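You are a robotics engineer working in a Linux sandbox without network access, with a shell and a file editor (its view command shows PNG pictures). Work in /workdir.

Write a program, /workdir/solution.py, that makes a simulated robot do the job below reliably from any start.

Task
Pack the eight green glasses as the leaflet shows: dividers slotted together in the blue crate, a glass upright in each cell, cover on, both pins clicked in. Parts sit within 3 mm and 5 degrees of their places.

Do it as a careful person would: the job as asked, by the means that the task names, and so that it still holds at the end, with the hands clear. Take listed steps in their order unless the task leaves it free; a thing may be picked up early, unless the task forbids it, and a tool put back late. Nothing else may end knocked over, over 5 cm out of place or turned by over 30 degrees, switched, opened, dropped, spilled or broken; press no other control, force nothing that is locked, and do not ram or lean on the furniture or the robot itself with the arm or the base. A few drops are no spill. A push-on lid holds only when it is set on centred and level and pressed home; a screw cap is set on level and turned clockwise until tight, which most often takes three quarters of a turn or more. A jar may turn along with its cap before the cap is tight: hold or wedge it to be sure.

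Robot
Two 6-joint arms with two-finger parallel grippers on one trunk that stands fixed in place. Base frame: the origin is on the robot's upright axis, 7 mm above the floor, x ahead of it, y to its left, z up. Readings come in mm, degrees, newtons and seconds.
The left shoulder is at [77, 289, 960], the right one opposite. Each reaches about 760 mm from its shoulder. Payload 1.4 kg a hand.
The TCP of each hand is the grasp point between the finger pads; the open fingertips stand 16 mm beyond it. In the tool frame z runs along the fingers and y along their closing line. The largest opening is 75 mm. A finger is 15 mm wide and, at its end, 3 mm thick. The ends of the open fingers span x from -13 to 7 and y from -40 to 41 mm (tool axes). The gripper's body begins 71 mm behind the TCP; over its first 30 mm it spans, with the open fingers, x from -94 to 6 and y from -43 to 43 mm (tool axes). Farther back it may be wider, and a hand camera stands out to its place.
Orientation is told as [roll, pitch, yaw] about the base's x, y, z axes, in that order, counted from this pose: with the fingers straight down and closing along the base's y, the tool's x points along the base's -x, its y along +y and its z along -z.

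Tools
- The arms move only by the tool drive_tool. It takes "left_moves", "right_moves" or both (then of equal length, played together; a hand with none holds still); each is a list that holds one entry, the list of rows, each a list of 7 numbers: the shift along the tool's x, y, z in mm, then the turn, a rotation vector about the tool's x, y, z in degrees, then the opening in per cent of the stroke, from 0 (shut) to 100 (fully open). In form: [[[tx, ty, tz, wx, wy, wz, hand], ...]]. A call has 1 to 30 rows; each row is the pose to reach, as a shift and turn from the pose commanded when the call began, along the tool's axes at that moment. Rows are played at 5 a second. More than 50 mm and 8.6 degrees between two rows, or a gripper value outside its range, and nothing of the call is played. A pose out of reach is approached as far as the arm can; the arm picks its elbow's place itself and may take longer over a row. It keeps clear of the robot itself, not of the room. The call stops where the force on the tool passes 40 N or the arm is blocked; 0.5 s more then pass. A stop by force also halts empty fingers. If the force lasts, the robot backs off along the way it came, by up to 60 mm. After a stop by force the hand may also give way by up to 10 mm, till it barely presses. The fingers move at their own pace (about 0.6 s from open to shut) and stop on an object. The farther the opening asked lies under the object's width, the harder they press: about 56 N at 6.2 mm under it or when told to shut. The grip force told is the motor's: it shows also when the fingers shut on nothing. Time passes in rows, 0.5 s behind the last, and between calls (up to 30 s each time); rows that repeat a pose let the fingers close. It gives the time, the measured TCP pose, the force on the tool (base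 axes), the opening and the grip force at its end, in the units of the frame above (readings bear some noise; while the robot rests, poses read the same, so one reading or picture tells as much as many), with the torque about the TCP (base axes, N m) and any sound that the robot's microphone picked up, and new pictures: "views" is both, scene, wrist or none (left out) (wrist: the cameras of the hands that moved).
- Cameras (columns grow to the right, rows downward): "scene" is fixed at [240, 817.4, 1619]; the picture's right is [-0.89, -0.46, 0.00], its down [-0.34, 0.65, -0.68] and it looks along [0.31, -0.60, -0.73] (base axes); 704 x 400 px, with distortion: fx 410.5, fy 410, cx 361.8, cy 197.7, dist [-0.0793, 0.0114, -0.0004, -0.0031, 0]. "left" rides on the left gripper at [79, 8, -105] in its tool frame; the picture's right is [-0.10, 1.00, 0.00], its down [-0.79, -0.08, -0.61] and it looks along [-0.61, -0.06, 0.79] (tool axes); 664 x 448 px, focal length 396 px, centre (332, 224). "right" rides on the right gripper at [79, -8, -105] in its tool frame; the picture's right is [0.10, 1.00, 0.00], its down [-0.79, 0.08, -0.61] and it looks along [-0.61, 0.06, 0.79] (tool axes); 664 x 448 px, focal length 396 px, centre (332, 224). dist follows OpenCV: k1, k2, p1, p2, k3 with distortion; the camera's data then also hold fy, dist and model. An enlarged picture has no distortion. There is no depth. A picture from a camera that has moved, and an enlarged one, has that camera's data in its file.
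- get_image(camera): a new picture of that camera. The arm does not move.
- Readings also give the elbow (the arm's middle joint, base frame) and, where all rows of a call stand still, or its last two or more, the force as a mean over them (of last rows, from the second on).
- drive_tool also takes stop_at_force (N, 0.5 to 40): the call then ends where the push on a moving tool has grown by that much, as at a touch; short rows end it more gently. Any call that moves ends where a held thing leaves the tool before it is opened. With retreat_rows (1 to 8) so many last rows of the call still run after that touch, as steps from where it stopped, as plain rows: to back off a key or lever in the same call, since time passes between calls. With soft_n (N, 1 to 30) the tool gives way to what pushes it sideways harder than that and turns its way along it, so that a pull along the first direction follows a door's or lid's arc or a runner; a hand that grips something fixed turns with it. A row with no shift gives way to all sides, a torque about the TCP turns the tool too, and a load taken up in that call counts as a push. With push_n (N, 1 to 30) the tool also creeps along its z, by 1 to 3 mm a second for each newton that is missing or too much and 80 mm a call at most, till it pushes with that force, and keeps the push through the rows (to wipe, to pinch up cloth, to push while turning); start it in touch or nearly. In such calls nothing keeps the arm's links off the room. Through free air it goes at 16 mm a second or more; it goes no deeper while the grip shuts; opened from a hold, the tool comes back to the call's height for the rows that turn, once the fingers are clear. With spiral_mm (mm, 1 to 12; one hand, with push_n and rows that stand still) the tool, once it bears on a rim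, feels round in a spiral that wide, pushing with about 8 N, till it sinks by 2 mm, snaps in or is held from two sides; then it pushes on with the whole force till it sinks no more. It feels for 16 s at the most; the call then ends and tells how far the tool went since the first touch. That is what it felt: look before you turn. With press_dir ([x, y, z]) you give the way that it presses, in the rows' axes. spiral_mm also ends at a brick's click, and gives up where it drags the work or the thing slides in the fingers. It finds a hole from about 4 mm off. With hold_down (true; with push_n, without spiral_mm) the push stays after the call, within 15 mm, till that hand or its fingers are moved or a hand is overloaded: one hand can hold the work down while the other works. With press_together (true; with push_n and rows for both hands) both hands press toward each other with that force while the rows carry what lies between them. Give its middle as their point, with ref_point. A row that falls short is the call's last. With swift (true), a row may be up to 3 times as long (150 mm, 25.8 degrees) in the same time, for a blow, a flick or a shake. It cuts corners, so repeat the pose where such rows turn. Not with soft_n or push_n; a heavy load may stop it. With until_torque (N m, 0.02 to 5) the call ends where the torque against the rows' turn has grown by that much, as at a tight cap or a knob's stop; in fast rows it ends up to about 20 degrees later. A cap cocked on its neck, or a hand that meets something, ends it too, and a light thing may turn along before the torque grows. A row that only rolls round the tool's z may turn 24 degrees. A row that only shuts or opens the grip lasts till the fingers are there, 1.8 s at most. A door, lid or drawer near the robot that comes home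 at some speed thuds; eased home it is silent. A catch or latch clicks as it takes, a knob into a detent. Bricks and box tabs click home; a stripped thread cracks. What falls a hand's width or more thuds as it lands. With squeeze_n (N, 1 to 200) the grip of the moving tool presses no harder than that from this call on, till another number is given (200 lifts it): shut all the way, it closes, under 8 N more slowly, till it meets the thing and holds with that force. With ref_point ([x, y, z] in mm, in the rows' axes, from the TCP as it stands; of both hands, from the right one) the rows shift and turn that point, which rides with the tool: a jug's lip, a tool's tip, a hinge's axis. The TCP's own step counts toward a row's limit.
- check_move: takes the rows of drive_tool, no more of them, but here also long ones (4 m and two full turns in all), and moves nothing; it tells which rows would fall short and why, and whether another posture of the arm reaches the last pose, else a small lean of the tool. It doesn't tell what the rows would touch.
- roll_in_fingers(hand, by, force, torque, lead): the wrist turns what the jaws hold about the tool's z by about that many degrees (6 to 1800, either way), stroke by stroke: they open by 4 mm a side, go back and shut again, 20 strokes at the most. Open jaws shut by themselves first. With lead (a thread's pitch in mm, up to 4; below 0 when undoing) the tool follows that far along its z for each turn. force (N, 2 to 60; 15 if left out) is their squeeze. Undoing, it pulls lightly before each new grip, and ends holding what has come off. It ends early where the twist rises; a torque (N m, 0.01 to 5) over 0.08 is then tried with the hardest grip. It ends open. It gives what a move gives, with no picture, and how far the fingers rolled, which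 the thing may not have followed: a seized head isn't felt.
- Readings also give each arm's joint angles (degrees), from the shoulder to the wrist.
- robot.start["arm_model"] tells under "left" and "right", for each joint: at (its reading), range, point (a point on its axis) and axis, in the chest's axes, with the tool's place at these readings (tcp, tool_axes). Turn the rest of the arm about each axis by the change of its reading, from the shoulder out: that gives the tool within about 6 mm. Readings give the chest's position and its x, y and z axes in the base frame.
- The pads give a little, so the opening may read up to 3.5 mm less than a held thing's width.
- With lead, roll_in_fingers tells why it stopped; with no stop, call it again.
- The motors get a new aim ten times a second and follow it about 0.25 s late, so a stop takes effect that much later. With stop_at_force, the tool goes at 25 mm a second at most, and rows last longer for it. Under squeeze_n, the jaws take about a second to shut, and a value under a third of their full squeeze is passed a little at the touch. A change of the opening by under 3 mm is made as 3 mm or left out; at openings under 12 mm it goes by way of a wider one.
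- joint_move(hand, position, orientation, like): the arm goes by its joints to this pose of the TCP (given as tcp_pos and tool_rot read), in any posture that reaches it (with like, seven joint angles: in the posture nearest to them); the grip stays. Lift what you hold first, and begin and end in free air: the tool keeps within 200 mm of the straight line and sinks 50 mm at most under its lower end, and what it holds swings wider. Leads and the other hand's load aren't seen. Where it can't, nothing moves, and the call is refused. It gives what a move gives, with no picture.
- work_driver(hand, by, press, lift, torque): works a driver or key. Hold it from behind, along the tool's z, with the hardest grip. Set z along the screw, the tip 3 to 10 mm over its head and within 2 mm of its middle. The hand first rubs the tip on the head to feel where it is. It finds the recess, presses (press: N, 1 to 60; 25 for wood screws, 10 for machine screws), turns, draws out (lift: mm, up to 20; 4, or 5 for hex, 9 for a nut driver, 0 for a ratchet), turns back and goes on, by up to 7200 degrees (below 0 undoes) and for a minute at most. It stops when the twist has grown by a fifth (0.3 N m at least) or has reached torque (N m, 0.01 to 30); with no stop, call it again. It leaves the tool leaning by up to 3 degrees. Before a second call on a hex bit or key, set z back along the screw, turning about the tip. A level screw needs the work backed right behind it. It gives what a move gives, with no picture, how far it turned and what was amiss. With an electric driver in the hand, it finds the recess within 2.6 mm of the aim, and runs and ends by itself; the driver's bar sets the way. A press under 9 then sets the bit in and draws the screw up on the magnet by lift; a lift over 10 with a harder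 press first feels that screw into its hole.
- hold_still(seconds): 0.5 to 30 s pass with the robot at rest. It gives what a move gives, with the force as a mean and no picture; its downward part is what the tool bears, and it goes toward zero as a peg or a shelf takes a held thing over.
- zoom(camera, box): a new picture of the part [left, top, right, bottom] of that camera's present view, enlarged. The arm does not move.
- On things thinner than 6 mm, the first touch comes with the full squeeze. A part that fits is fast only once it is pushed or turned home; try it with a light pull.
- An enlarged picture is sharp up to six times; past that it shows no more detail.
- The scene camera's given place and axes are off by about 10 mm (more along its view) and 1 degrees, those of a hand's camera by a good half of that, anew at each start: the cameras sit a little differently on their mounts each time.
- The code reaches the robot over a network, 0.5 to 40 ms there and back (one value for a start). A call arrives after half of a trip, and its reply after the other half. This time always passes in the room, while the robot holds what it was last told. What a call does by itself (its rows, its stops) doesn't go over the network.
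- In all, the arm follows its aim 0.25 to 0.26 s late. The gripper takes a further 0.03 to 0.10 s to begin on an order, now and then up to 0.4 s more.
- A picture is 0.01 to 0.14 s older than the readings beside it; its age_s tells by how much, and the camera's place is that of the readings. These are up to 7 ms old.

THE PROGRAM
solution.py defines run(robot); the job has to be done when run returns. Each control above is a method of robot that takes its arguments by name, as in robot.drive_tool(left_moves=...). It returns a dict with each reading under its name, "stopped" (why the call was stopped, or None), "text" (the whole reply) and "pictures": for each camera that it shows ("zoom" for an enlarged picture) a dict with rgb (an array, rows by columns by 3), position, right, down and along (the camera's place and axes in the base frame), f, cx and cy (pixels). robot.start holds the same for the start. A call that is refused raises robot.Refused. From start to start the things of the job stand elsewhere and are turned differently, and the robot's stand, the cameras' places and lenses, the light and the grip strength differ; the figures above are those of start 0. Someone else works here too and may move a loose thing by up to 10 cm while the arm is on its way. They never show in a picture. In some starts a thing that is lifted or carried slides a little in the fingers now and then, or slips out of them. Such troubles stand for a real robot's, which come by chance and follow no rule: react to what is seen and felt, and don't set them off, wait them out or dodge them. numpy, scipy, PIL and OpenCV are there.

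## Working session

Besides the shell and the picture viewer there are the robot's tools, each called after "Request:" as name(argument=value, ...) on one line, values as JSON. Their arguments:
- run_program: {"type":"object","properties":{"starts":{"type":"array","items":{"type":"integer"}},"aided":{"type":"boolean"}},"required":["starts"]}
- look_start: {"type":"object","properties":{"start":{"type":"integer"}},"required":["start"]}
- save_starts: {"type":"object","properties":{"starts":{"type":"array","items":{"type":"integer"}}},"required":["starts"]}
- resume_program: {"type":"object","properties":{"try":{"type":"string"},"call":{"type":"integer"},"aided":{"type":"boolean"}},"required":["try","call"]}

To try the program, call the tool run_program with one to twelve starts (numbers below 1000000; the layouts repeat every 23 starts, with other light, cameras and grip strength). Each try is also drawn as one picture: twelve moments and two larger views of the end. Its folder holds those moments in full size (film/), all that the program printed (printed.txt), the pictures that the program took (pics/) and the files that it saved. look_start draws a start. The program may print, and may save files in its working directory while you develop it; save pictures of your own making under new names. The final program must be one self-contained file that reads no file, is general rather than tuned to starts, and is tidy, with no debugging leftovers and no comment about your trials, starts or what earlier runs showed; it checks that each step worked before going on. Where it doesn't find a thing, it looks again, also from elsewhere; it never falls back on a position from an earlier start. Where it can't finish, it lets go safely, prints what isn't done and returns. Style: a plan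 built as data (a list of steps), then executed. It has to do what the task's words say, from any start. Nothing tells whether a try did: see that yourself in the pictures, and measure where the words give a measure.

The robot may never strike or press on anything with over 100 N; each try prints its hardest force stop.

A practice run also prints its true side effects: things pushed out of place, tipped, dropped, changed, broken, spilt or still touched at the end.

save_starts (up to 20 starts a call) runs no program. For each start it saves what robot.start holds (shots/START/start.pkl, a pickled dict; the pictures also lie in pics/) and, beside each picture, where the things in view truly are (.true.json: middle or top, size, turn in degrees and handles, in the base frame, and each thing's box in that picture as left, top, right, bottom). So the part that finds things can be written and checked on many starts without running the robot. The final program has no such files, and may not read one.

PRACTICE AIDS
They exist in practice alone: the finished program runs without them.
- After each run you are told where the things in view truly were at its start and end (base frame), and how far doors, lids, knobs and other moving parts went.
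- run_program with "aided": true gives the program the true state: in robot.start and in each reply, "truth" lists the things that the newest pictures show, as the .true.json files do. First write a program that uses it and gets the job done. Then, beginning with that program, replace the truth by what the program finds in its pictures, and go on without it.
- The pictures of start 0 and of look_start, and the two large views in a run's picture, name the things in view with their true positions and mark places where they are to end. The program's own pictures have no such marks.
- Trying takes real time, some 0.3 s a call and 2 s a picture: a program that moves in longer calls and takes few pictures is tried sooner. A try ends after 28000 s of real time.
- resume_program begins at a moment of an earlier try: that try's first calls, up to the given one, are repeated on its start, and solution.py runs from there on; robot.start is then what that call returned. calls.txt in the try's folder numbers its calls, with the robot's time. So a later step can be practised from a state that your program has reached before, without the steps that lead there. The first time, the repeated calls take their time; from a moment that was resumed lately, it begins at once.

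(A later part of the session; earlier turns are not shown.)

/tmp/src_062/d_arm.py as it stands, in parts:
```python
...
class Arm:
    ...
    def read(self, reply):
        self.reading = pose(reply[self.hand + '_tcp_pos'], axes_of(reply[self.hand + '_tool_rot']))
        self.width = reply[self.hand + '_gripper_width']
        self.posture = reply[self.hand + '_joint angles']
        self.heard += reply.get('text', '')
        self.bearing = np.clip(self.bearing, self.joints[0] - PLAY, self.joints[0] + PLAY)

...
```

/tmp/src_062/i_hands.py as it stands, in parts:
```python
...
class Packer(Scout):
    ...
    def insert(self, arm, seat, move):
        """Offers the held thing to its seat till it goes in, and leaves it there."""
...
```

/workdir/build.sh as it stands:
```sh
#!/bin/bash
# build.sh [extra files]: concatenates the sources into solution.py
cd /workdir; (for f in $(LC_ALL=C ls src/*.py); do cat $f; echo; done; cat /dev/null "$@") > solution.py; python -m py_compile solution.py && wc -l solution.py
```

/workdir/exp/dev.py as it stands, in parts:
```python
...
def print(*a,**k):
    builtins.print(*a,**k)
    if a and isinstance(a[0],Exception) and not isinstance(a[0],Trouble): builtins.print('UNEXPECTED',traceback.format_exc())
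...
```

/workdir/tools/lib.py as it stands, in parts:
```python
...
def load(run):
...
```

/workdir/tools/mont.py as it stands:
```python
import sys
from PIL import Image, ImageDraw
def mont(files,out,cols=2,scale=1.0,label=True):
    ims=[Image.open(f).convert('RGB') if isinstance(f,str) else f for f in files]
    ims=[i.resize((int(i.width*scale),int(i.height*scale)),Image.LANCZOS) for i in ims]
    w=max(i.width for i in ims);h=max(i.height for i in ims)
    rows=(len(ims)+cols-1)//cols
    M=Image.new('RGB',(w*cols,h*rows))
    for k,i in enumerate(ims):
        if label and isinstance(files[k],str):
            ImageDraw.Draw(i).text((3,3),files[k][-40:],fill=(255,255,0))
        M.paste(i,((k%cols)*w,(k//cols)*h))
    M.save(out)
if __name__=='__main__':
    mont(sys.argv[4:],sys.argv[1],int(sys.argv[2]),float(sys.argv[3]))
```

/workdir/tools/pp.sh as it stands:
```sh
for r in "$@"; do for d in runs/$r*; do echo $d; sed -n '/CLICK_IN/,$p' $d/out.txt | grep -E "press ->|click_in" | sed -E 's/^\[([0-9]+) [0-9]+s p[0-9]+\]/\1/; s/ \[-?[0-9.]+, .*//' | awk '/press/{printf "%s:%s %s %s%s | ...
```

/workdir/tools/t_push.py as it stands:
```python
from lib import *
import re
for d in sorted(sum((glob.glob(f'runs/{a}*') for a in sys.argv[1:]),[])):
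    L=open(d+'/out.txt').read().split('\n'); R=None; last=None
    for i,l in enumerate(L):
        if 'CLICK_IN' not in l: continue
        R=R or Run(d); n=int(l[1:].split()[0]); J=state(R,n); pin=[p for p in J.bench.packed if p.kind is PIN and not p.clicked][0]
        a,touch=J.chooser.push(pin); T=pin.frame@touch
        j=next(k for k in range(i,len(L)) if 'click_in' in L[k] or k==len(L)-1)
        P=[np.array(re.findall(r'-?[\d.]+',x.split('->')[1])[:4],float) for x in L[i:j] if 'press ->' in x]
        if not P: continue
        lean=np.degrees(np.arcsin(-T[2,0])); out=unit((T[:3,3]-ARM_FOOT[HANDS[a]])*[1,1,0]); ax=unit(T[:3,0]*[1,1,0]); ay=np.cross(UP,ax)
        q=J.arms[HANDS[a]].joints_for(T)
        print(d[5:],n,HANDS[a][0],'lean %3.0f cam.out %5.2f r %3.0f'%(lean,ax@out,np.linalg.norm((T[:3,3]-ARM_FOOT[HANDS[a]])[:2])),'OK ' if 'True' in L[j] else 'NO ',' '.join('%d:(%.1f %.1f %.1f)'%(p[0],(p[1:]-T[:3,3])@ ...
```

Request:
resume_program(try="062_start128", call=698, aided=true)

```text
start 128: the program ran to its end; ended at 992 s after 17 calls; force stops 0; side effects: none; picture: runs/063_start128/film.png
truly, at the start (base frame, mm): blue glass crate middle [484.0, 236.0, 754.0], turned 149.0 degrees; long divider middle [420.0, 583.0, 759.0], turned 15.0 degrees; short divider middle [482.0, 643.0, 759.0], turned 15.0 degrees; short divider middle [336.0, 605.0, 759.0], turned 15.0 degrees; short divider middle [398.0, 665.0, 759.0], turned 15.0 degrees; green dessert glass middle [596.0, 2.0, 772.0], turned -79.0 degrees; green dessert glass middle [632.0, -68.0, 772.0], turned 55.0 degrees; green dessert glass middle [627.0, -155.0, 772.0], turned -79.0 degrees; green dessert glass middle [526.0, 10.0, 772.0], turned 27.0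 degrees; green dessert glass middle [551.0, -87.0, 772.0], turned 21.0 degrees; green dessert glass middle [549.0, -171.0, 772.0], turned -79.0 degrees; green dessert glass middle [410.0, 1.0, 772.0], turned 38.0 degrees; green dessert glass middle [433.0, -93.0, 772.0], turned -170.0 degrees; clear crate cover middle [444.0, 490.0, 772.0], turned 15.0 degrees; red locking pin middle [395.0, -195.0, 743.0], turned 130.0 degrees; red locking pin middle [431.0, -194.0, 761.0], turned -79.0 degrees
truly, at the end (base frame, mm): blue glass crate middle [391.0, 211.0, 754.0], turned 102.0 degrees; long divider middle [391.0, 211.0, 755.0], turned -78.0 degrees; short divider middle [377.0, 274.0, 755.0], turned 12.0 degrees; short divider middle [391.0, 211.0, 755.0], turned 12.0 degrees; green dessert glass middle [427.0, 186.0, 768.0], turned 96.0 degrees; green dessert glass middle [368.0, 172.0, 768.0], turned -52.0 degrees; green dessert glass middle [414.0, 248.0, 768.0], turned 30.0 degrees; green dessert glass middle [356.0, 236.0, 768.0], turned -17.0 degrees; green dessert glass middle [383.0, 111.0, 768.0], turned -47.0 degrees; green dessert glass middle [341.0, 299.0, 768.0], turned 131.0 degrees; green dessert glass middle [401.0, 311.0, 768.0], turned -150.0 degrees; clear crate cover middle [390.0, 211.0, 800.0], turned -78.0 degrees; red locking pin middle [395.0, -195.0, 743.0], turned 131.0 degrees; red locking pin middle [358.0, 361.0, 781.0], turned -76.0 degrees; divider board middle [427.0, 554.0, 741.0], turned -75.0 degrees; teal t-shirt middle [754.0, 273.0, 775.0], its own corners (two of the hem, then the upper outer ends) [[664.0, 244.0, 735.0], [760.0, 294.0, 733.0], [705.0, 129.0, 743.0], [673.0, 316.0, 732.0]], the middle of its top edge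 [869.0, 267.0, 736.0], 12% lying open
```

```bash
cd /workdir && cat runs/063*/out.txt | sed 's/\.0//g' | cut -c1-260
```

```text
start [(368, 172, 768), (383, 111, 768), (427, 186, 768), (441, 124, 768)] [([391, 211, 754], 0), ([390, 212, 800], 0), ([395, -195, 743], 94), ([357, 361, 795], 1)]
(699, [-4.9, 1.5, 10.1]) [(368, 172, 768), (383, 111, 768), (427, 186, 768), (441, 124, 768)] [([391, 211, 754], 0), ([390, 212, 800], 0), ([395, -195, 743], 94), ([358, 361, 782], 1)]
(700, [-0.3, 0, 5.6]) [(368, 172, 768), (383, 111, 768), (427, 186, 768), (441, 124, 768)] [([391, 211, 754], 0), ([390, 211, 800], 0), ([395, -195, 743], 94), ([358, 361, 782], 1)]
(701, [0.7, -0.8, 6.7]) [(368, 172, 768), (383, 111, 768), (427, 186, 768), (441, 124, 768)] [([391, 211, 754], 0), ([390, 212, 800], 0), ([395, -195, 743], 94), ([358, 361, 782], 1)]
(702, [0.8, 0.5, 12.8]) [(368, 172, 768), (383, 111, 768), (427, 186, 768), (441, 124, 768)] [([391, 211, 754], 0), ([390, 212, 800], 0), ([395, -195, 743], 94), ([358, 360, 781], 1)]
(703, [0.4, 0.3, 0.4]) [(368, 172, 768), (383, 111, 768), (427, 186, 768), (441, 124, 768)] [([391, 211, 754], 0), ([390, 211, 800], 0), ([395, -195, 743], 94), ([358, 361, 781], 1)]
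(704, [0.8, 0.9, -0.8]) [(368, 172, 768), (383, 111, 768), (427, 186, 768), (441, 124, 768)] [([391, 211, 754], 0), ([390, 211, 800], 0), ([395, -195, 743], 94), ([358, 361, 781], 1)]
(705, [-0.2, -0.8, -1.4]) [(368, 172, 768), (383, 111, 768), (427, 186, 768), (441, 124, 768)] [([391, 211, 754], 0), ([390, 211, 800], 0), ([395, -195, 743], 94), ([358, 361, 781], 1)]
(706, [-2, 0, 0.4]) [(368, 172, 768), (383, 111, 768), (427, 186, 768), (441, 124, 768)] [([391, 211, 754], 0), ([390, 211, 800], 0), ([395, -195, 743], 94), ([358, 361, 781], 1)]
[17 992s p-1] cpu 0
```

```bash
cd /workdir && cat > exp/e_jolt.py <<'E'

def experiment(robot):
    T=robot.get_image(camera='left')['truth']
    print(sorted(tuple(t['centre']) for t in T if 'dessert' in t['name'] and t['centre'][1]<200),[(t['centre'],t['tilt']) for t in T if 'blue glass' in t['name'] or 'cover' in t['name'] or 'pin' in t['name']])
E
./build.sh exp/dev.py exp/e_jolt.py
```

```text
2508 solution.py
```

Request:
resume_program(try="062_start128", call=702, aided=true)

```text
start 128: the program ran to its end; ended at 984 s after 1 calls; force stops 0; side effects: crate pin is still touched; picture: runs/064_start128/film.png
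truly, at the start (base frame, mm): blue glass crate middle [484.0, 236.0, 754.0], turned 149.0 degrees; long divider middle [420.0, 583.0, 759.0], turned 15.0 degrees; short divider middle [482.0, 643.0, 759.0], turned 15.0 degrees; short divider middle [336.0, 605.0, 759.0], turned 15.0 degrees; short divider middle [398.0, 665.0, 759.0], turned 15.0 degrees; green dessert glass middle [596.0, 2.0, 772.0], turned -79.0 degrees; green dessert glass middle [632.0, -68.0, 772.0], turned 55.0 degrees; green dessert glass middle [627.0, -155.0, 772.0], turned -79.0 degrees; green dessert glass middle [526.0, 10.0, 772.0], turned 27.0 degrees; green dessert glass middle [551.0, -87.0, 772.0], turned 21.0 degrees; green dessert glass middle [549.0, -171.0, 772.0], turned -79.0 degrees; green dessert glass middle [410.0, 1.0, 772.0], turned 38.0 degrees; green dessert glass middle [433.0, -93.0, 772.0], turned -170.0 degrees; clear crate cover middle [444.0, 490.0, 772.0], turned 15.0 degrees; red locking pin middle [395.0, -195.0, 743.0], turned 130.0 degrees; red locking pin middle [431.0, -194.0, 761.0], turned -79.0 degrees
truly, at the end (base frame, mm): blue glass crate middle [391.0, 211.0, 754.0], turned 102.0 degrees; short divider middle [377.0, 274.0, 755.0], turned 12.0 degrees; green dessert glass middle [414.0, 248.0, 768.0], turned 30.0 degrees; green dessert glass middle [356.0, 236.0, 768.0], turned -17.0 degrees; green dessert glass middle [341.0, 299.0, 768.0], turned 131.0 degrees; green dessert glass middle [401.0, 311.0, 768.0], turned -150.0 degrees; clear crate cover middle [390.0, 212.0, 800.0], turned -78.0 degrees; red locking pin middle [395.0, -195.0, 743.0], turned 131.0 degrees; red locking pin middle [358.0, 360.0, 781.0], turned -76.0 degrees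; divider board middle [427.0, 554.0, 741.0], turned -75.0 degrees; teal t-shirt middle [754.0, 273.0, 775.0], its own corners (two of the hem, then the upper outer ends) [[664.0, 244.0, 735.0], [760.0, 294.0, 733.0], [705.0, 129.0, 743.0], [673.0, 316.0, 732.0]], the middle of its top edge [869.0, 267.0, 736.0], 12% lying open; packing leaflet middle [743.0, 604.0, 864.0], turned -74.0 degrees
```

```bash
cd /workdir && cat runs/064*/out.txt | sed 's/\.0//g' | cut -c1-260
```

```text
[] [([391, 211, 754], 0), ([390, 212, 800], 0), ([395, -195, 743], 94), ([358, 360, 781], 1)]
[1 0s p-1] cpu 0
```

Request:
resume_program(try="062_start128", call=703, aided=true)

```text
start 128: the program ran to its end; ended at 986 s after 1 calls; force stops 0; side effects: crate pin is still touched; picture: runs/065_start128/film.png
truly, at the start (base frame, mm): blue glass crate middle [484.0, 236.0, 754.0], turned 149.0 degrees; long divider middle [420.0, 583.0, 759.0], turned 15.0 degrees; short divider middle [482.0, 643.0, 759.0], turned 15.0 degrees; short divider middle [336.0, 605.0, 759.0], turned 15.0 degrees; short divider middle [398.0, 665.0, 759.0], turned 15.0 degrees; green dessert glass middle [596.0, 2.0, 772.0], turned -79.0 degrees; green dessert glass middle [632.0, -68.0, 772.0], turned 55.0 degrees; green dessert glass middle [627.0, -155.0, 772.0], turned -79.0 degrees; green dessert glass middle [526.0, 10.0, 772.0], turned 27.0 degrees; green dessert glass middle [551.0, -87.0, 772.0], turned 21.0 degrees; green dessert glass middle [549.0, -171.0, 772.0], turned -79.0 degrees; green dessert glass middle [410.0, 1.0, 772.0], turned 38.0 degrees; green dessert glass middle [433.0, -93.0, 772.0], turned -170.0 degrees; clear crate cover middle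 [444.0, 490.0, 772.0], turned 15.0 degrees; red locking pin middle [395.0, -195.0, 743.0], turned 130.0 degrees; red locking pin middle [431.0, -194.0, 761.0], turned -79.0 degrees
truly, at the end (base frame, mm): blue glass crate middle [391.0, 211.0, 754.0], turned 102.0 degrees; long divider middle [391.0, 211.0, 755.0], turned -78.0 degrees; green dessert glass middle [414.0, 248.0, 768.0], turned 30.0 degrees; green dessert glass middle [356.0, 236.0, 768.0], turned -17.0 degrees; green dessert glass middle [341.0, 299.0, 768.0], turned 131.0 degrees; green dessert glass middle [401.0, 311.0, 768.0], turned -150.0 degrees; clear crate cover middle [390.0, 211.0, 800.0], turned -78.0 degrees; red locking pin middle [395.0, -195.0, 743.0], turned 131.0 degrees; red locking pin middle [358.0, 361.0, 781.0], turned -76.0 degrees; divider board middle [427.0, 554.0, 741.0], turned -75.0 degrees; teal t-shirt middle [754.0, 273.0, 775.0], its own corners (two of the hem, then the upper outer ends) [[664.0, 244.0, 735.0], [760.0, 294.0, 733.0], [705.0, 129.0, 743.0], [673.0, 316.0, 732.0]], the middle of its top edge [869.0, 267.0, 736.0], 12% lying open; packing leaflet middle [743.0, 604.0, 864.0], turned -74.0 degrees
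```

```bash
cd /workdir && cat runs/065*/out.txt | sed 's/\.0//g' | cut -c1-260; cat > /tmp/a.py <<'E'
import sys; sys.path.insert(0,'/workdir/tools')
from lib import *
for run,rg,h in (('062_start128',range(701,704),'left'),('049_start111',range(630,633),'left')):
  C=pickle.load(open(f'runs/{run}/dev.pkl','rb'))['calls']
  for i in rg: print(i+1,np.array(C[i][1][h+'_moves'][0]),C[i][2][h+'_tcp_pos'],C[i][2][h+'_ft_force'])
E
python3 /tmp/a.py
```

```text
[] [([391, 211, 754], 0), ([390, 211, 800], 0), ([395, -195, 743], 94), ([358, 361, 781], 1)]
[1 0s p-1] cpu 0
702 [[ 1.56 -1.4   0.54  0.23  0.32 -0.2   0.  ]
 [ 5.9  -5.29  1.96  0.85  1.24 -0.72  0.  ]
 [ 8.05 -7.25  2.63  1.17  1.69 -0.98  0.  ]
 [ 8.91 -8.04  2.9   1.29  1.87 -1.09  0.  ]
 [ 8.91 -8.04  2.9   1.29  1.87 -1.09  0.  ]] [353.8, 361.7, 787.9] [0.6, 0.2, 10.4]
703 [[ -2.05   2.03  -0.65  -0.34  -0.45   0.27   0.  ]
 [ -7.22   7.04  -2.39  -1.18  -1.57   0.96   0.  ]
 [-12.45  11.97  -4.29  -2.01  -2.69   1.67   0.  ]
 [-17.75  16.8   -6.33  -2.83  -3.8    2.39   0.  ]
 [-23.11  21.53  -8.53  -3.64  -4.91   3.13   0.  ]
 [-25.81  23.86  -9.69  -4.04  -5.47   3.5    0.  ]
 [-26.9   24.78 -10.16  -4.2   -5.69   3.66   0.  ]
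 [-26.9   24.78 -10.16  -4.2   -5.69   3.66   0.  ]] [355.5, 361.9, 789.3] [0.1, 0.9, 0.0]
704 [[ 0.    0.    0.    0.    0.    0.   39.65]
 [ 0.    0.    0.    0.    0.    0.   39.65]] [355.0, 362.0, 789.2] [-0.4, 0.4, 0.0]
631 [[ -1.47   0.19   0.74  -0.05  -0.29  -0.05   0.  ]
 [ -6.05   0.78   2.98  -0.2   -1.25  -0.18   0.  ]
 [-10.65   1.4    5.16  -0.36  -2.21  -0.31   0.  ]
 [-15.25   2.05   7.29  -0.51  -3.17  -0.44   0.  ]
 [-17.55   2.39   8.34  -0.59  -3.65  -0.51   0.  ]
 [-18.47   2.53   8.75  -0.62  -3.84  -0.54   0.  ]
 [-18.47   2.53   8.75  -0.62  -3.84  -0.54   0.  ]] [411.1, 192.8, 809.1] [0.2, -0.6, 8.8]
632 [[  1.95  -0.54  -0.99   0.11   0.46   0.09   0.  ]
 [  6.81  -1.84  -3.5    0.38   1.6    0.33   0.  ]
 [ 11.66  -3.1   -6.09   0.65   2.74   0.57   0.  ]
 [ 16.5   -4.31  -8.76   0.91   3.89   0.82   0.  ]
 [ 21.32  -5.48 -11.49   1.18   5.03   1.07   0.  ]
 [ 26.13  -6.59 -14.29   1.43   6.17   1.33   0.  ]
 [ 30.92  -7.65 -17.17   1.69   7.31   1.58   0.  ]
 [ 35.69  -8.67 -20.12   1.94   8.46   1.84   0.  ]
 [ 40.45  -9.63 -23.13   2.18   9.6    2.11   0.  ]
 [ 42.81 -10.09 -24.66   2.31  10.17   2.24   0.  ]
 [ 43.76 -10.27 -25.28   2.35  10.4    2.3    0.  ]
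 [ 43.76 -10.27 -25.28   2.35  10.4    2.3    0.  ]] [412.2, 192.1, 811.4] [1.8, 1.4, -0.9]
633 [[ 0.    0.    0.    0.    0.    0.   46.53]
 [ 0.    0.    0.    0.    0.    0.   46.53]] [410.5, 192.3, 811.4] [-0.7, -1.5, -0.2]
```

Request:
resume_program(try="062_start128", call=704, aided=true)

```text
start 128: the program ran to its end; ended at 987 s after 1 calls; force stops 0; side effects: none; picture: runs/066_start128/film.png
truly, at the start (base frame, mm): blue glass crate middle [484.0, 236.0, 754.0], turned 149.0 degrees; long divider middle [420.0, 583.0, 759.0], turned 15.0 degrees; short divider middle [482.0, 643.0, 759.0], turned 15.0 degrees; short divider middle [336.0, 605.0, 759.0], turned 15.0 degrees; short divider middle [398.0, 665.0, 759.0], turned 15.0 degrees; green dessert glass middle [596.0, 2.0, 772.0], turned -79.0 degrees; green dessert glass middle [632.0, -68.0, 772.0], turned 55.0 degrees; green dessert glass middle [627.0, -155.0, 772.0], turned -79.0 degrees; green dessert glass middle [526.0, 10.0, 772.0], turned 27.0 degrees; green dessert glass middle [551.0, -87.0, 772.0], turned 21.0 degrees; green dessert glass middle [549.0, -171.0, 772.0], turned -79.0 degrees; green dessert glass middle [410.0, 1.0, 772.0], turned 38.0 degrees; green dessert glass middle [433.0, -93.0, 772.0], turned -170.0 degrees; clear crate cover middle [444.0, 490.0, 772.0], turned 15.0 degrees; red locking pin middle [395.0, -195.0, 743.0], turned 130.0 degrees; red locking pin middle [431.0, -194.0, 761.0], turned -79.0 degrees
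truly, at the end (base frame, mm): blue glass crate middle [391.0, 212.0, 754.0], turned 102.0 degrees; long divider middle [391.0, 212.0, 755.0], turned -78.0 degrees; short divider middle [377.0, 274.0, 755.0], turned 13.0 degrees; green dessert glass middle [414.0, 249.0, 768.0], turned 31.0 degrees; green dessert glass middle [356.0, 236.0, 768.0], turned -17.0 degrees; green dessert glass middle [341.0, 298.0, 768.0], turned 131.0 degrees; green dessert glass middle [401.0, 311.0, 768.0], turned -149.0 degrees; clear crate cover middle [391.0, 212.0, 800.0], turned -78.0 degrees; red locking pin middle [395.0, -195.0, 743.0], turned 131.0 degrees; red locking pin middle [358.0, 361.0, 781.0], turned -76.0 degrees; divider board middle [427.0, 554.0, 741.0], turned -75.0 degrees; teal t-shirt middle [754.0, 273.0, 775.0], its own corners (two of the hem, then the upper outer ends) [[664.0, 244.0, 735.0], [760.0, 294.0, 733.0], [705.0, 129.0, 743.0], [673.0, 316.0, 732.0]], the middle of its top edge [869.0, 267.0, 736.0], 12% lying open; packing leaflet middle [743.0, 604.0, 864.0], turned -74.0 degrees
```

```bash
cd /workdir && cat > exp/e_jolt.py <<'E'

def experiment(robot):
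    def show(tag):
        T=robot.get_image(camera='scene')['truth']
        print(tag,sorted(tuple(t['centre'][:2])+(t['yaw'],) for t in T if 'dessert' in t['name']),[(t['centre'],t['tilt']) for t in T if 'blue glass' in t['name'] or 'pin' in t['name'] and t['centre'][1]>0])
    def grip(p,n=2,**k): return robot.drive_tool(left_moves=[[[0]*6+[p]]*n],**k)
    for i in range(25):
        r=grip(42+i%5); show(('open',r['left_ft_force']))
        grip(0,squeeze_n=6); r=grip(0,squeeze_n=200); show(('shut',r['left_ft_force']))
    grip(42)
E
./build.sh exp/dev.py exp/e_jolt.py
```

```text
2514 solution.py
```

Request:
resume_program(try="062_start128", call=703, aided=true)

```text
start 128: the program ran to its end; ended at 1095 s after 126 calls; force stops 0; side effects: none; picture: runs/067_start128/film.png
truly, at the start (base frame, mm): blue glass crate middle [484.0, 236.0, 754.0], turned 149.0 degrees; long divider middle [420.0, 583.0, 759.0], turned 15.0 degrees; short divider middle [482.0, 643.0, 759.0], turned 15.0 degrees; short divider middle [336.0, 605.0, 759.0], turned 15.0 degrees; short divider middle [398.0, 665.0, 759.0], turned 15.0 degrees; green dessert glass middle [596.0, 2.0, 772.0], turned -79.0 degrees; green dessert glass middle [632.0, -68.0, 772.0], turned 55.0 degrees; green dessert glass middle [627.0, -155.0, 772.0], turned -79.0 degrees; green dessert glass middle [526.0, 10.0, 772.0], turned 27.0 degrees; green dessert glass middle [551.0, -87.0, 772.0], turned 21.0 degrees; green dessert glass middle [549.0, -171.0, 772.0], turned -79.0 degrees; green dessert glass middle [410.0, 1.0, 772.0], turned 38.0 degrees; green dessert glass middle [433.0, -93.0, 772.0], turned -170.0 degrees; clear crate cover middle [444.0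, 490.0, 772.0], turned 15.0 degrees; red locking pin middle [395.0, -195.0, 743.0], turned 130.0 degrees; red locking pin middle [431.0, -194.0, 761.0], turned -79.0 degrees
truly, at the end (base frame, mm): blue glass crate middle [391.0, 212.0, 754.0], turned 102.0 degrees; green dessert glass middle [414.0, 249.0, 768.0], turned 31.0 degrees; green dessert glass middle [356.0, 236.0, 768.0], turned -17.0 degrees; green dessert glass middle [341.0, 298.0, 768.0], turned 131.0 degrees; green dessert glass middle [401.0, 311.0, 768.0], turned -149.0 degrees; clear crate cover middle [391.0, 212.0, 800.0], turned -78.0 degrees; red locking pin middle [395.0, -195.0, 743.0], turned 131.0 degrees; red locking pin middle [358.0, 360.0, 781.0], turned -76.0 degrees; divider board middle [427.0, 554.0, 741.0], turned -75.0 degrees; teal t-shirt middle [754.0, 273.0, 775.0], its own corners (two of the hem, then the upper outer ends) [[664.0, 244.0, 735.0], [760.0, 294.0, 733.0], [705.0, 129.0, 743.0], [673.0, 316.0, 732.0]], the middle of its top edge [869.0, 267.0, 736.0], 12% lying open; packing leaflet middle [743.0, 604.0, 864.0], turned -74.0 degrees
```

```bash
cd /workdir && cat runs/067*/out.txt | sed 's/\.0//g; s/, \[[^]]*\])/)/' | awk '{k=$0; sub(/^[^ ]* /,"",k); if(k!=p) print NR,$0; p=k}' | cut -c1-230 | head -30
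```

```text
1 ('open') [(341, 298, 131), (356, 236, -17), (401, 311, -149), (414, 249, 31)] [([391, 212, 754], 0), ([358, 361, 781], 0)]
2 ('shut') [(341, 298, 131), (356, 236, -17), (401, 311, -149), (414, 249, 31)] [([391, 212, 754], 0), ([358, 361, 781], 1)]
6 ('shut') [(341, 298, 131), (356, 236, -17), (401, 311, -149), (414, 249, 31)] [([391, 212, 754], 0), ([358, 360, 781], 1)]
24 ('shut') [(341, 298, 131), (356, 236, -17), (401, 311, -149), (414, 249, 31)] [([391, 212, 754], 0), ([358, 360, 781], 2)]
25 ('open') [(341, 298, 131), (356, 236, -17), (401, 311, -149), (414, 249, 31)] [([391, 212, 754], 0), ([358, 360, 781], 1)]
26 ('shut') [(341, 298, 131), (356, 236, -17), (401, 311, -149), (414, 249, 31)] [([391, 212, 754], 0), ([358, 360, 781], 2)]
51 [126 1095s p-1] cpu 1
```

```bash
cd /workdir && python3 - <<'E'
s=open('exp/e_jolt.py').read()
s=s[:s.index('    for i in range(25)')]+"""    r=grip(0,squeeze_n=6); show(('soft',r['left_ft_force'],r['left_gripper_force'],r['left_gripper_width']))
    r=grip(40); show(('open',r['left_ft_force'],r['left_gripper_width']))
"""
open('exp/e_jolt.py','w').write(s)
E
./build.sh exp/dev.py exp/e_jolt.py
```

```text
2512 solution.py
```

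Request:
resume_program(try="062_start128", call=703, aided=true)

```text
start 128: the program ran to its end; ended at 988 s after 4 calls; force stops 0; side effects: none; picture: runs/068_start128/film.png
truly, at the start (base frame, mm): blue glass crate middle [484.0, 236.0, 754.0], turned 149.0 degrees; long divider middle [420.0, 583.0, 759.0], turned 15.0 degrees; short divider middle [482.0, 643.0, 759.0], turned 15.0 degrees; short divider middle [336.0, 605.0, 759.0], turned 15.0 degrees; short divider middle [398.0, 665.0, 759.0], turned 15.0 degrees; green dessert glass middle [596.0, 2.0, 772.0], turned -79.0 degrees; green dessert glass middle [632.0, -68.0, 772.0], turned 55.0 degrees; green dessert glass middle [627.0, -155.0, 772.0], turned -79.0 degrees; green dessert glass middle [526.0, 10.0, 772.0], turned 27.0 degrees; green dessert glass middle [551.0, -87.0, 772.0], turned 21.0 degrees; green dessert glass middle [549.0, -171.0, 772.0], turned -79.0 degrees; green dessert glass middle [410.0, 1.0, 772.0], turned 38.0 degrees; green dessert glass middle [433.0, -93.0, 772.0], turned -170.0 degrees; clear crate cover middle [444.0, 490.0, 772.0], turned 15.0 degrees; red locking pin middle [395.0, -195.0, 743.0], turned 130.0 degrees; red locking pin middle [431.0, -194.0, 761.0], turned -79.0 degrees
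truly, at the end (base frame, mm): blue glass crate middle [391.0, 212.0, 754.0], turned 102.0 degrees; green dessert glass middle [414.0, 249.0, 768.0], turned 31.0 degrees; green dessert glass middle [356.0, 236.0, 768.0], turned -17.0 degrees; green dessert glass middle [341.0, 298.0, 768.0], turned 131.0 degrees; green dessert glass middle [401.0, 311.0, 768.0], turned -149.0 degrees; clear crate cover middle [391.0, 212.0, 800.0], turned -78.0 degrees; red locking pin middle [395.0, -195.0, 743.0], turned 131.0 degrees; red locking pin middle [358.0, 361.0, 781.0], turned -76.0 degrees; divider board middle [427.0, 554.0, 741.0], turned -75.0 degrees; teal t-shirt middle [754.0, 273.0, 775.0], its own corners (two of the hem, then the upper outer ends) [[664.0, 244.0, 735.0], [760.0, 294.0, 733.0], [705.0, 129.0, 743.0], [673.0, 316.0, 732.0]], the middle of its top edge [869.0, 267.0, 736.0], 12% lying open; packing leaflet middle [743.0, 604.0, 864.0], turned -74.0 degrees
```

```bash
cd /workdir && cat runs/068*/out.txt | sed 's/\.0//g' | cut -c1-230 | head -30
```

```text
('soft', [0.1, -0.1, 0.7], 7.9, 20.3) [(341, 298, 131), (356, 236, -17), (401, 311, -149), (414, 249, 31)] [([391, 212, 754], 0), ([358, 361, 781], 0)]
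('open', [0.7, 0.8, -0.5], 30) [(341, 298, 131), (356, 236, -17), (401, 311, -149), (414, 249, 31)] [([391, 212, 754], 0), ([358, 361, 781], 0)]
[4 988s p-1] cpu 0
```

```bash
cd /workdir && cat > exp/e_jolt.py <<'E'

def experiment(robot):
    def show(tag):
        T=robot.get_image(camera='right')['truth']
        print(tag,sorted(tuple(t['centre'])+(t['yaw'],t['tilt']) for t in T if 'dessert' in t['name'] and t['centre'][1]<200),[(t['centre'],t['tilt'],t['foot_top_z']) for t in T if 'blue glass' in t['name'] or 'pin' in t['name'] and t['centre'][1]>0])
    def grip(p,n=2,**k): return robot.drive_tool(left_moves=[[[0]*6+[p]]*n],**k)
    robot.joint_move(hand='right',position=[410,70,920],orientation=[0,0,45]); show('start')
    robot.hold_still(seconds=2); show('wait')
    for f in (45,35,25,15,8,3):
        r=grip(0,squeeze_n=f); show(('soft',r['left_ft_force'],r['left_gripper_force'],r['left_gripper_width']))
    r=grip(40); show(('open',r['left_ft_force'],r['left_gripper_width']))
E
./build.sh exp/dev.py exp/e_jolt.py
```

```text
2515 solution.py
```

Request:
resume_program(try="062_start128", call=703, aided=true)

```text
start 128: the program ran to its end; ended at 986 s after 1 calls; force stops 0; side effects: crate pin is still touched; picture: runs/069_start128/film.png
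truly, at the start (base frame, mm): blue glass crate middle [484.0, 236.0, 754.0], turned 149.0 degrees; long divider middle [420.0, 583.0, 759.0], turned 15.0 degrees; short divider middle [482.0, 643.0, 759.0], turned 15.0 degrees; short divider middle [336.0, 605.0, 759.0], turned 15.0 degrees; short divider middle [398.0, 665.0, 759.0], turned 15.0 degrees; green dessert glass middle [596.0, 2.0, 772.0], turned -79.0 degrees; green dessert glass middle [632.0, -68.0, 772.0], turned 55.0 degrees; green dessert glass middle [627.0, -155.0, 772.0], turned -79.0 degrees; green dessert glass middle [526.0, 10.0, 772.0], turned 27.0 degrees; green dessert glass middle [551.0, -87.0, 772.0], turned 21.0 degrees; green dessert glass middle [549.0, -171.0, 772.0], turned -79.0 degrees; green dessert glass middle [410.0, 1.0, 772.0], turned 38.0 degrees; green dessert glass middle [433.0, -93.0, 772.0], turned -170.0 degrees; clear crate cover middle [444.0, 490.0, 772.0], turned 15.0 degrees; red locking pin middle [395.0, -195.0, 743.0], turned 130.0 degrees; red locking pin middle [431.0, -194.0, 761.0], turned -79.0 degrees
truly, at the end (base frame, mm): blue glass crate middle [391.0, 211.0, 754.0], turned 102.0 degrees; long divider middle [391.0, 211.0, 755.0], turned -78.0 degrees; green dessert glass middle [414.0, 248.0, 768.0], turned 30.0 degrees; green dessert glass middle [356.0, 236.0, 768.0], turned -17.0 degrees; green dessert glass middle [341.0, 299.0, 768.0], turned 131.0 degrees; green dessert glass middle [401.0, 311.0, 768.0], turned -150.0 degrees; clear crate cover middle [390.0, 211.0, 800.0], turned -78.0 degrees; red locking pin middle [395.0, -195.0, 743.0], turned 131.0 degrees; red locking pin middle [358.0, 361.0, 781.0], turned -76.0 degrees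; divider board middle [427.0, 554.0, 741.0], turned -75.0 degrees; teal t-shirt middle [754.0, 273.0, 775.0], its own corners (two of the hem, then the upper outer ends) [[664.0, 244.0, 735.0], [760.0, 294.0, 733.0], [705.0, 129.0, 743.0], [673.0, 316.0, 732.0]], the middle of its top edge [869.0, 267.0, 736.0], 12% lying open; packing leaflet middle [743.0, 604.0, 864.0], turned -74.0 degrees
Refused: it found no way there; nothing moved
```

```bash
cd /workdir && cat runs/069*/out.txt | sed 's/\.0//g' | cut -c1-260 | head -30
```

```text
[1 0s p-1] REFUSED joint_move it found no way there; nothing moved
Traceback (most recent call last):
  File "solution.py", line 2501, in run
    try: (globals().get('experiment') or _run)(Rec(robot))
         ~~~~~~~~~~~~~~~~~~~~~~~~~~~~~~~~~~~~~^^^^^^^^^^^^
  File "solution.py", line 2511, in experiment
    robot.joint_move(hand='right',position=[410,70,920],orientation=[0,0,45]); show('start')
    ~~~~~~~~~~~~~~~~^^^^^^^^^^^^^^^^^^^^^^^^^^^^^^^^^^^^^^^^^^^^^^^^^^^^^^^^^
  File "solution.py", line 2410, in f
    try: r=maybe_drop(s.r,name,kw) or getattr(s.r,name)(**kw)
                                      ~~~~~~~~~~~~~~~~~^^^^^^
Refused: it found no way there; nothing moved
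[1 0s p-1] cpu 0
```

```bash
cd /workdir && python3 - <<'E'
s=open('exp/e_jolt.py').read()
s=s.replace("    robot.joint_move(hand='right',position=[410,70,920],orientation=[0,0,45]); show('start')\n","""    for p in ([400,0,900],[390,-50,900],[380,-100,900],[350,-150,920]):
        try: robot.joint_move(hand='right',position=p,orientation=[0,-10,70]); break
        except robot.Refused: pass
    show('start')
""")
open('exp/e_jolt.py','w').write(s)
E
./build.sh exp/dev.py exp/e_jolt.py
```

```text
2518 solution.py
```

Request:
resume_program(try="062_start128", call=703, aided=true)

```text
start 128: the program ran to its end; ended at 998 s after 18 calls; force stops 0; side effects: none; picture: runs/070_start128/film.png
truly, at the start (base frame, mm): blue glass crate middle [484.0, 236.0, 754.0], turned 149.0 degrees; long divider middle [420.0, 583.0, 759.0], turned 15.0 degrees; short divider middle [482.0, 643.0, 759.0], turned 15.0 degrees; short divider middle [336.0, 605.0, 759.0], turned 15.0 degrees; short divider middle [398.0, 665.0, 759.0], turned 15.0 degrees; green dessert glass middle [596.0, 2.0, 772.0], turned -79.0 degrees; green dessert glass middle [632.0, -68.0, 772.0], turned 55.0 degrees; green dessert glass middle [627.0, -155.0, 772.0], turned -79.0 degrees; green dessert glass middle [526.0, 10.0, 772.0], turned 27.0 degrees; green dessert glass middle [551.0, -87.0, 772.0], turned 21.0 degrees; green dessert glass middle [549.0, -171.0, 772.0], turned -79.0 degrees; green dessert glass middle [410.0, 1.0, 772.0], turned 38.0 degrees; green dessert glass middle [433.0, -93.0, 772.0], turned -170.0 degrees; clear crate cover middle [444.0, 490.0, 772.0], turned 15.0 degrees; red locking pin middle [395.0, -195.0, 743.0], turned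 130.0 degrees; red locking pin middle [431.0, -194.0, 761.0], turned -79.0 degrees
truly, at the end (base frame, mm): blue glass crate middle [391.0, 212.0, 754.0], turned 102.0 degrees; long divider middle [391.0, 212.0, 755.0], turned -78.0 degrees; short divider middle [405.0, 149.0, 755.0], turned 13.0 degrees; short divider middle [377.0, 274.0, 755.0], turned 13.0 degrees; short divider middle [391.0, 212.0, 755.0], turned 13.0 degrees; green dessert glass middle [441.0, 128.0, 768.0], turned -57.0 degrees; green dessert glass middle [427.0, 189.0, 768.0], turned 97.0 degrees; green dessert glass middle [368.0, 173.0, 768.0], turned -51.0 degrees; green dessert glass middle [414.0, 249.0, 768.0], turned 31.0 degrees; green dessert glass middle [356.0, 236.0, 768.0], turned -17.0 degrees; green dessert glass middle [382.0, 114.0, 768.0], turned -45.0 degrees; green dessert glass middle [341.0, 298.0, 768.0], turned 131.0 degrees; green dessert glass middle [401.0, 311.0, 768.0], turned -149.0 degrees; clear crate cover middle [391.0, 212.0, 800.0], turned -78.0 degrees; red locking pin middle [395.0, -195.0, 743.0], turned 131.0 degrees; red locking pin middle [358.0, 361.0, 781.0], turned -76.0 degrees
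```

```bash
cd /workdir && cat runs/070*/out.txt | sed 's/\.0//g; s/, /,/g' | cut -c1-260 | head -30
```

```text
start [(368,173,768,-51,0),(382,114,768,-45,0),(427,189,768,97,0),(441,128,768,-57,0)] [([391,212,754],0,[731,777]),([358,361,781],0,[760,802])]
wait [(368,173,768,-51,0),(382,114,768,-45,0),(427,189,768,97,0),(441,128,768,-57,0)] [([391,212,754],0,[731,777]),([358,361,781],0,[760,802])]
('soft',[-0.1,-0.1,0.5],51.9,19.5) [(368,173,768,-51,0),(382,114,768,-45,0),(427,189,768,97,0),(441,128,768,-57,0)] [([391,212,754],0,[731,777]),([358,361,781],0,[760,802])]
('soft',[0.7,0.2,0.3],33.2,19.5) [(368,173,768,-51,0),(382,114,768,-45,0),(427,189,768,97,0),(441,128,768,-57,0)] [([391,212,754],0,[731,777]),([358,361,781],0,[760,802])]
('soft',[0,-0.2,0.9],27.8,19.9) [(368,173,768,-51,0),(382,114,768,-45,0),(427,189,768,97,0),(441,128,768,-57,0)] [([391,212,754],0,[731,777]),([358,361,781],0,[760,802])]
('soft',[0.6,0.7,1.3],17.2,19.9) [(368,173,768,-51,0),(382,114,768,-45,0),(427,189,768,97,0),(441,128,768,-57,0)] [([391,212,754],0,[731,777]),([358,361,781],0,[760,802])]
('soft',[0.7,0.6,0.9],7.3,20.3) [(368,173,768,-51,0),(382,114,768,-45,0),(427,189,768,97,0),(441,128,768,-57,0)] [([391,212,754],0,[731,777]),([358,361,781],0,[760,802])]
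('soft',[0.7,0,0.7],5.9,20.3) [(368,173,768,-51,0),(382,114,768,-45,0),(427,189,768,97,0),(441,128,768,-57,0)] [([391,212,754],0,[731,777]),([358,361,781],0,[760,802])]
('open',[0.6,0.3,1],30.4) [(368,173,768,-51,0),(382,114,768,-45,0),(427,189,768,97,0),(441,128,768,-57,0)] [([391,212,754],0,[731,777]),([358,361,781],0,[760,802])]
[18 998s p-1] cpu 0
```

```bash
cd /workdir && python3 tools/t_push.py 062 | sort -k5,5n | tail -12; bash tools/pp.sh 062_start131 | tail -4; ./build.sh exp/dev.py
```

```text
062_start132 760 l lean   5 cam.out -0.91 r 402 OK  8:(-0.2 -0.9 3.4) 15:(2.4 -2.2 1.2) 18:(1.5 -1.9 -2.5)
062_start123 660 l lean   6 cam.out -1.00 r 427 OK  8:(-1.1 0.6 3.7) 12:(0.0 1.2 2.5) 15:(0.0 1.2 -1.2)
062_start132 829 r lean   6 cam.out -0.94 r 383 OK  8:(-0.6 -0.4 4.7) 15:(0.9 -0.8 3.2) 18:(1.0 -1.0 -0.2)
062_start134 787 r lean   6 cam.out -0.94 r 420 OK  8:(1.4 0.3 3.8) 15:(3.3 1.6 0.9) 21:(3.6 2.7 -2.7)
062_start127 757 l lean   9 cam.out -0.99 r 452 OK  8:(0.8 -0.6 3.9) 15:(4.3 -1.7 1.5) 18:(5.4 -1.9 -2.5)
062_start131 751 r lean   9 cam.out -0.90 r 472 OK  8:(1.3 0.6 0.8) 15:(2.6 1.6 -1.1) 21:(4.7 3.0 -5.6)
062_start127 684 r lean  10 cam.out -0.86 r 459 OK  8:(-1.1 -0.6 2.4) 12:(-0.6 -1.0 1.4) 15:(0.6 -0.9 -2.0)
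062_start130 684 r lean  10 cam.out -1.00 r 457 OK  8:(0.2 1.7 2.7) 15:(1.8 1.4 -1.1) 18:(1.2 1.7 -3.4)
062_start128 778 l lean  11 cam.out -1.00 r 436 OK  8:(-0.2 1.5 4.0) 12:(0.5 2.4 3.3) 15:(1.0 3.0 -1.1)
062_start131 727 l lean  11 cam.out -1.00 r 435 NO  8:(-5.1 -0.1 7.0) 24:(-8.1 0.3 4.7) 35:(-5.7 -0.1 -1.8)
062_start129 693 l lean  16 cam.out -1.00 r 508 OK  8:(-3.1 -1.5 3.5) 15:(-2.0 -1.1 1.7) 21:(0.0 -1.6 -3.7)
062_start133 813 l lean  16 cam.out -0.98 r 526 OK  8:(-1.5 3.4 1.4) 15:(2.1 5.9 -1.8) 21:(3.6 7.4 -6.3)
8:[398.4 21. 813.6] | 12:[399. 19.9 807.8] | 8:[401.8 22.4 827.8] | 12:[402.6 21.1 827.4] | 15:[403.8 20.2 826.6] | 18:[403.8 20.1 826.2] | 21:[403.9 20.3 825.9] | 24:[403.8 20.1 825.5] | 27:[402.6 21.4 824.3] | 30:[401.4 22.2 819.7] | 33:[402.1 22.4 819.] | 35:[402.2 22. 819.] | 
  749 click_in -> left lean 12 False [-0.3 -1.1  5.   1. ]
8:[399.7 25.8 822.4] | 12:[399.3 24.8 821.2] | 15:[398.8 24.5 820.5] | 18:[397.6 23.4 819.5] | 21:[397.2 22.5 816.] | 
  770 click_in -> right lean 8 True [ 0.  -0.1  3.   3. ]
2504 solution.py
```

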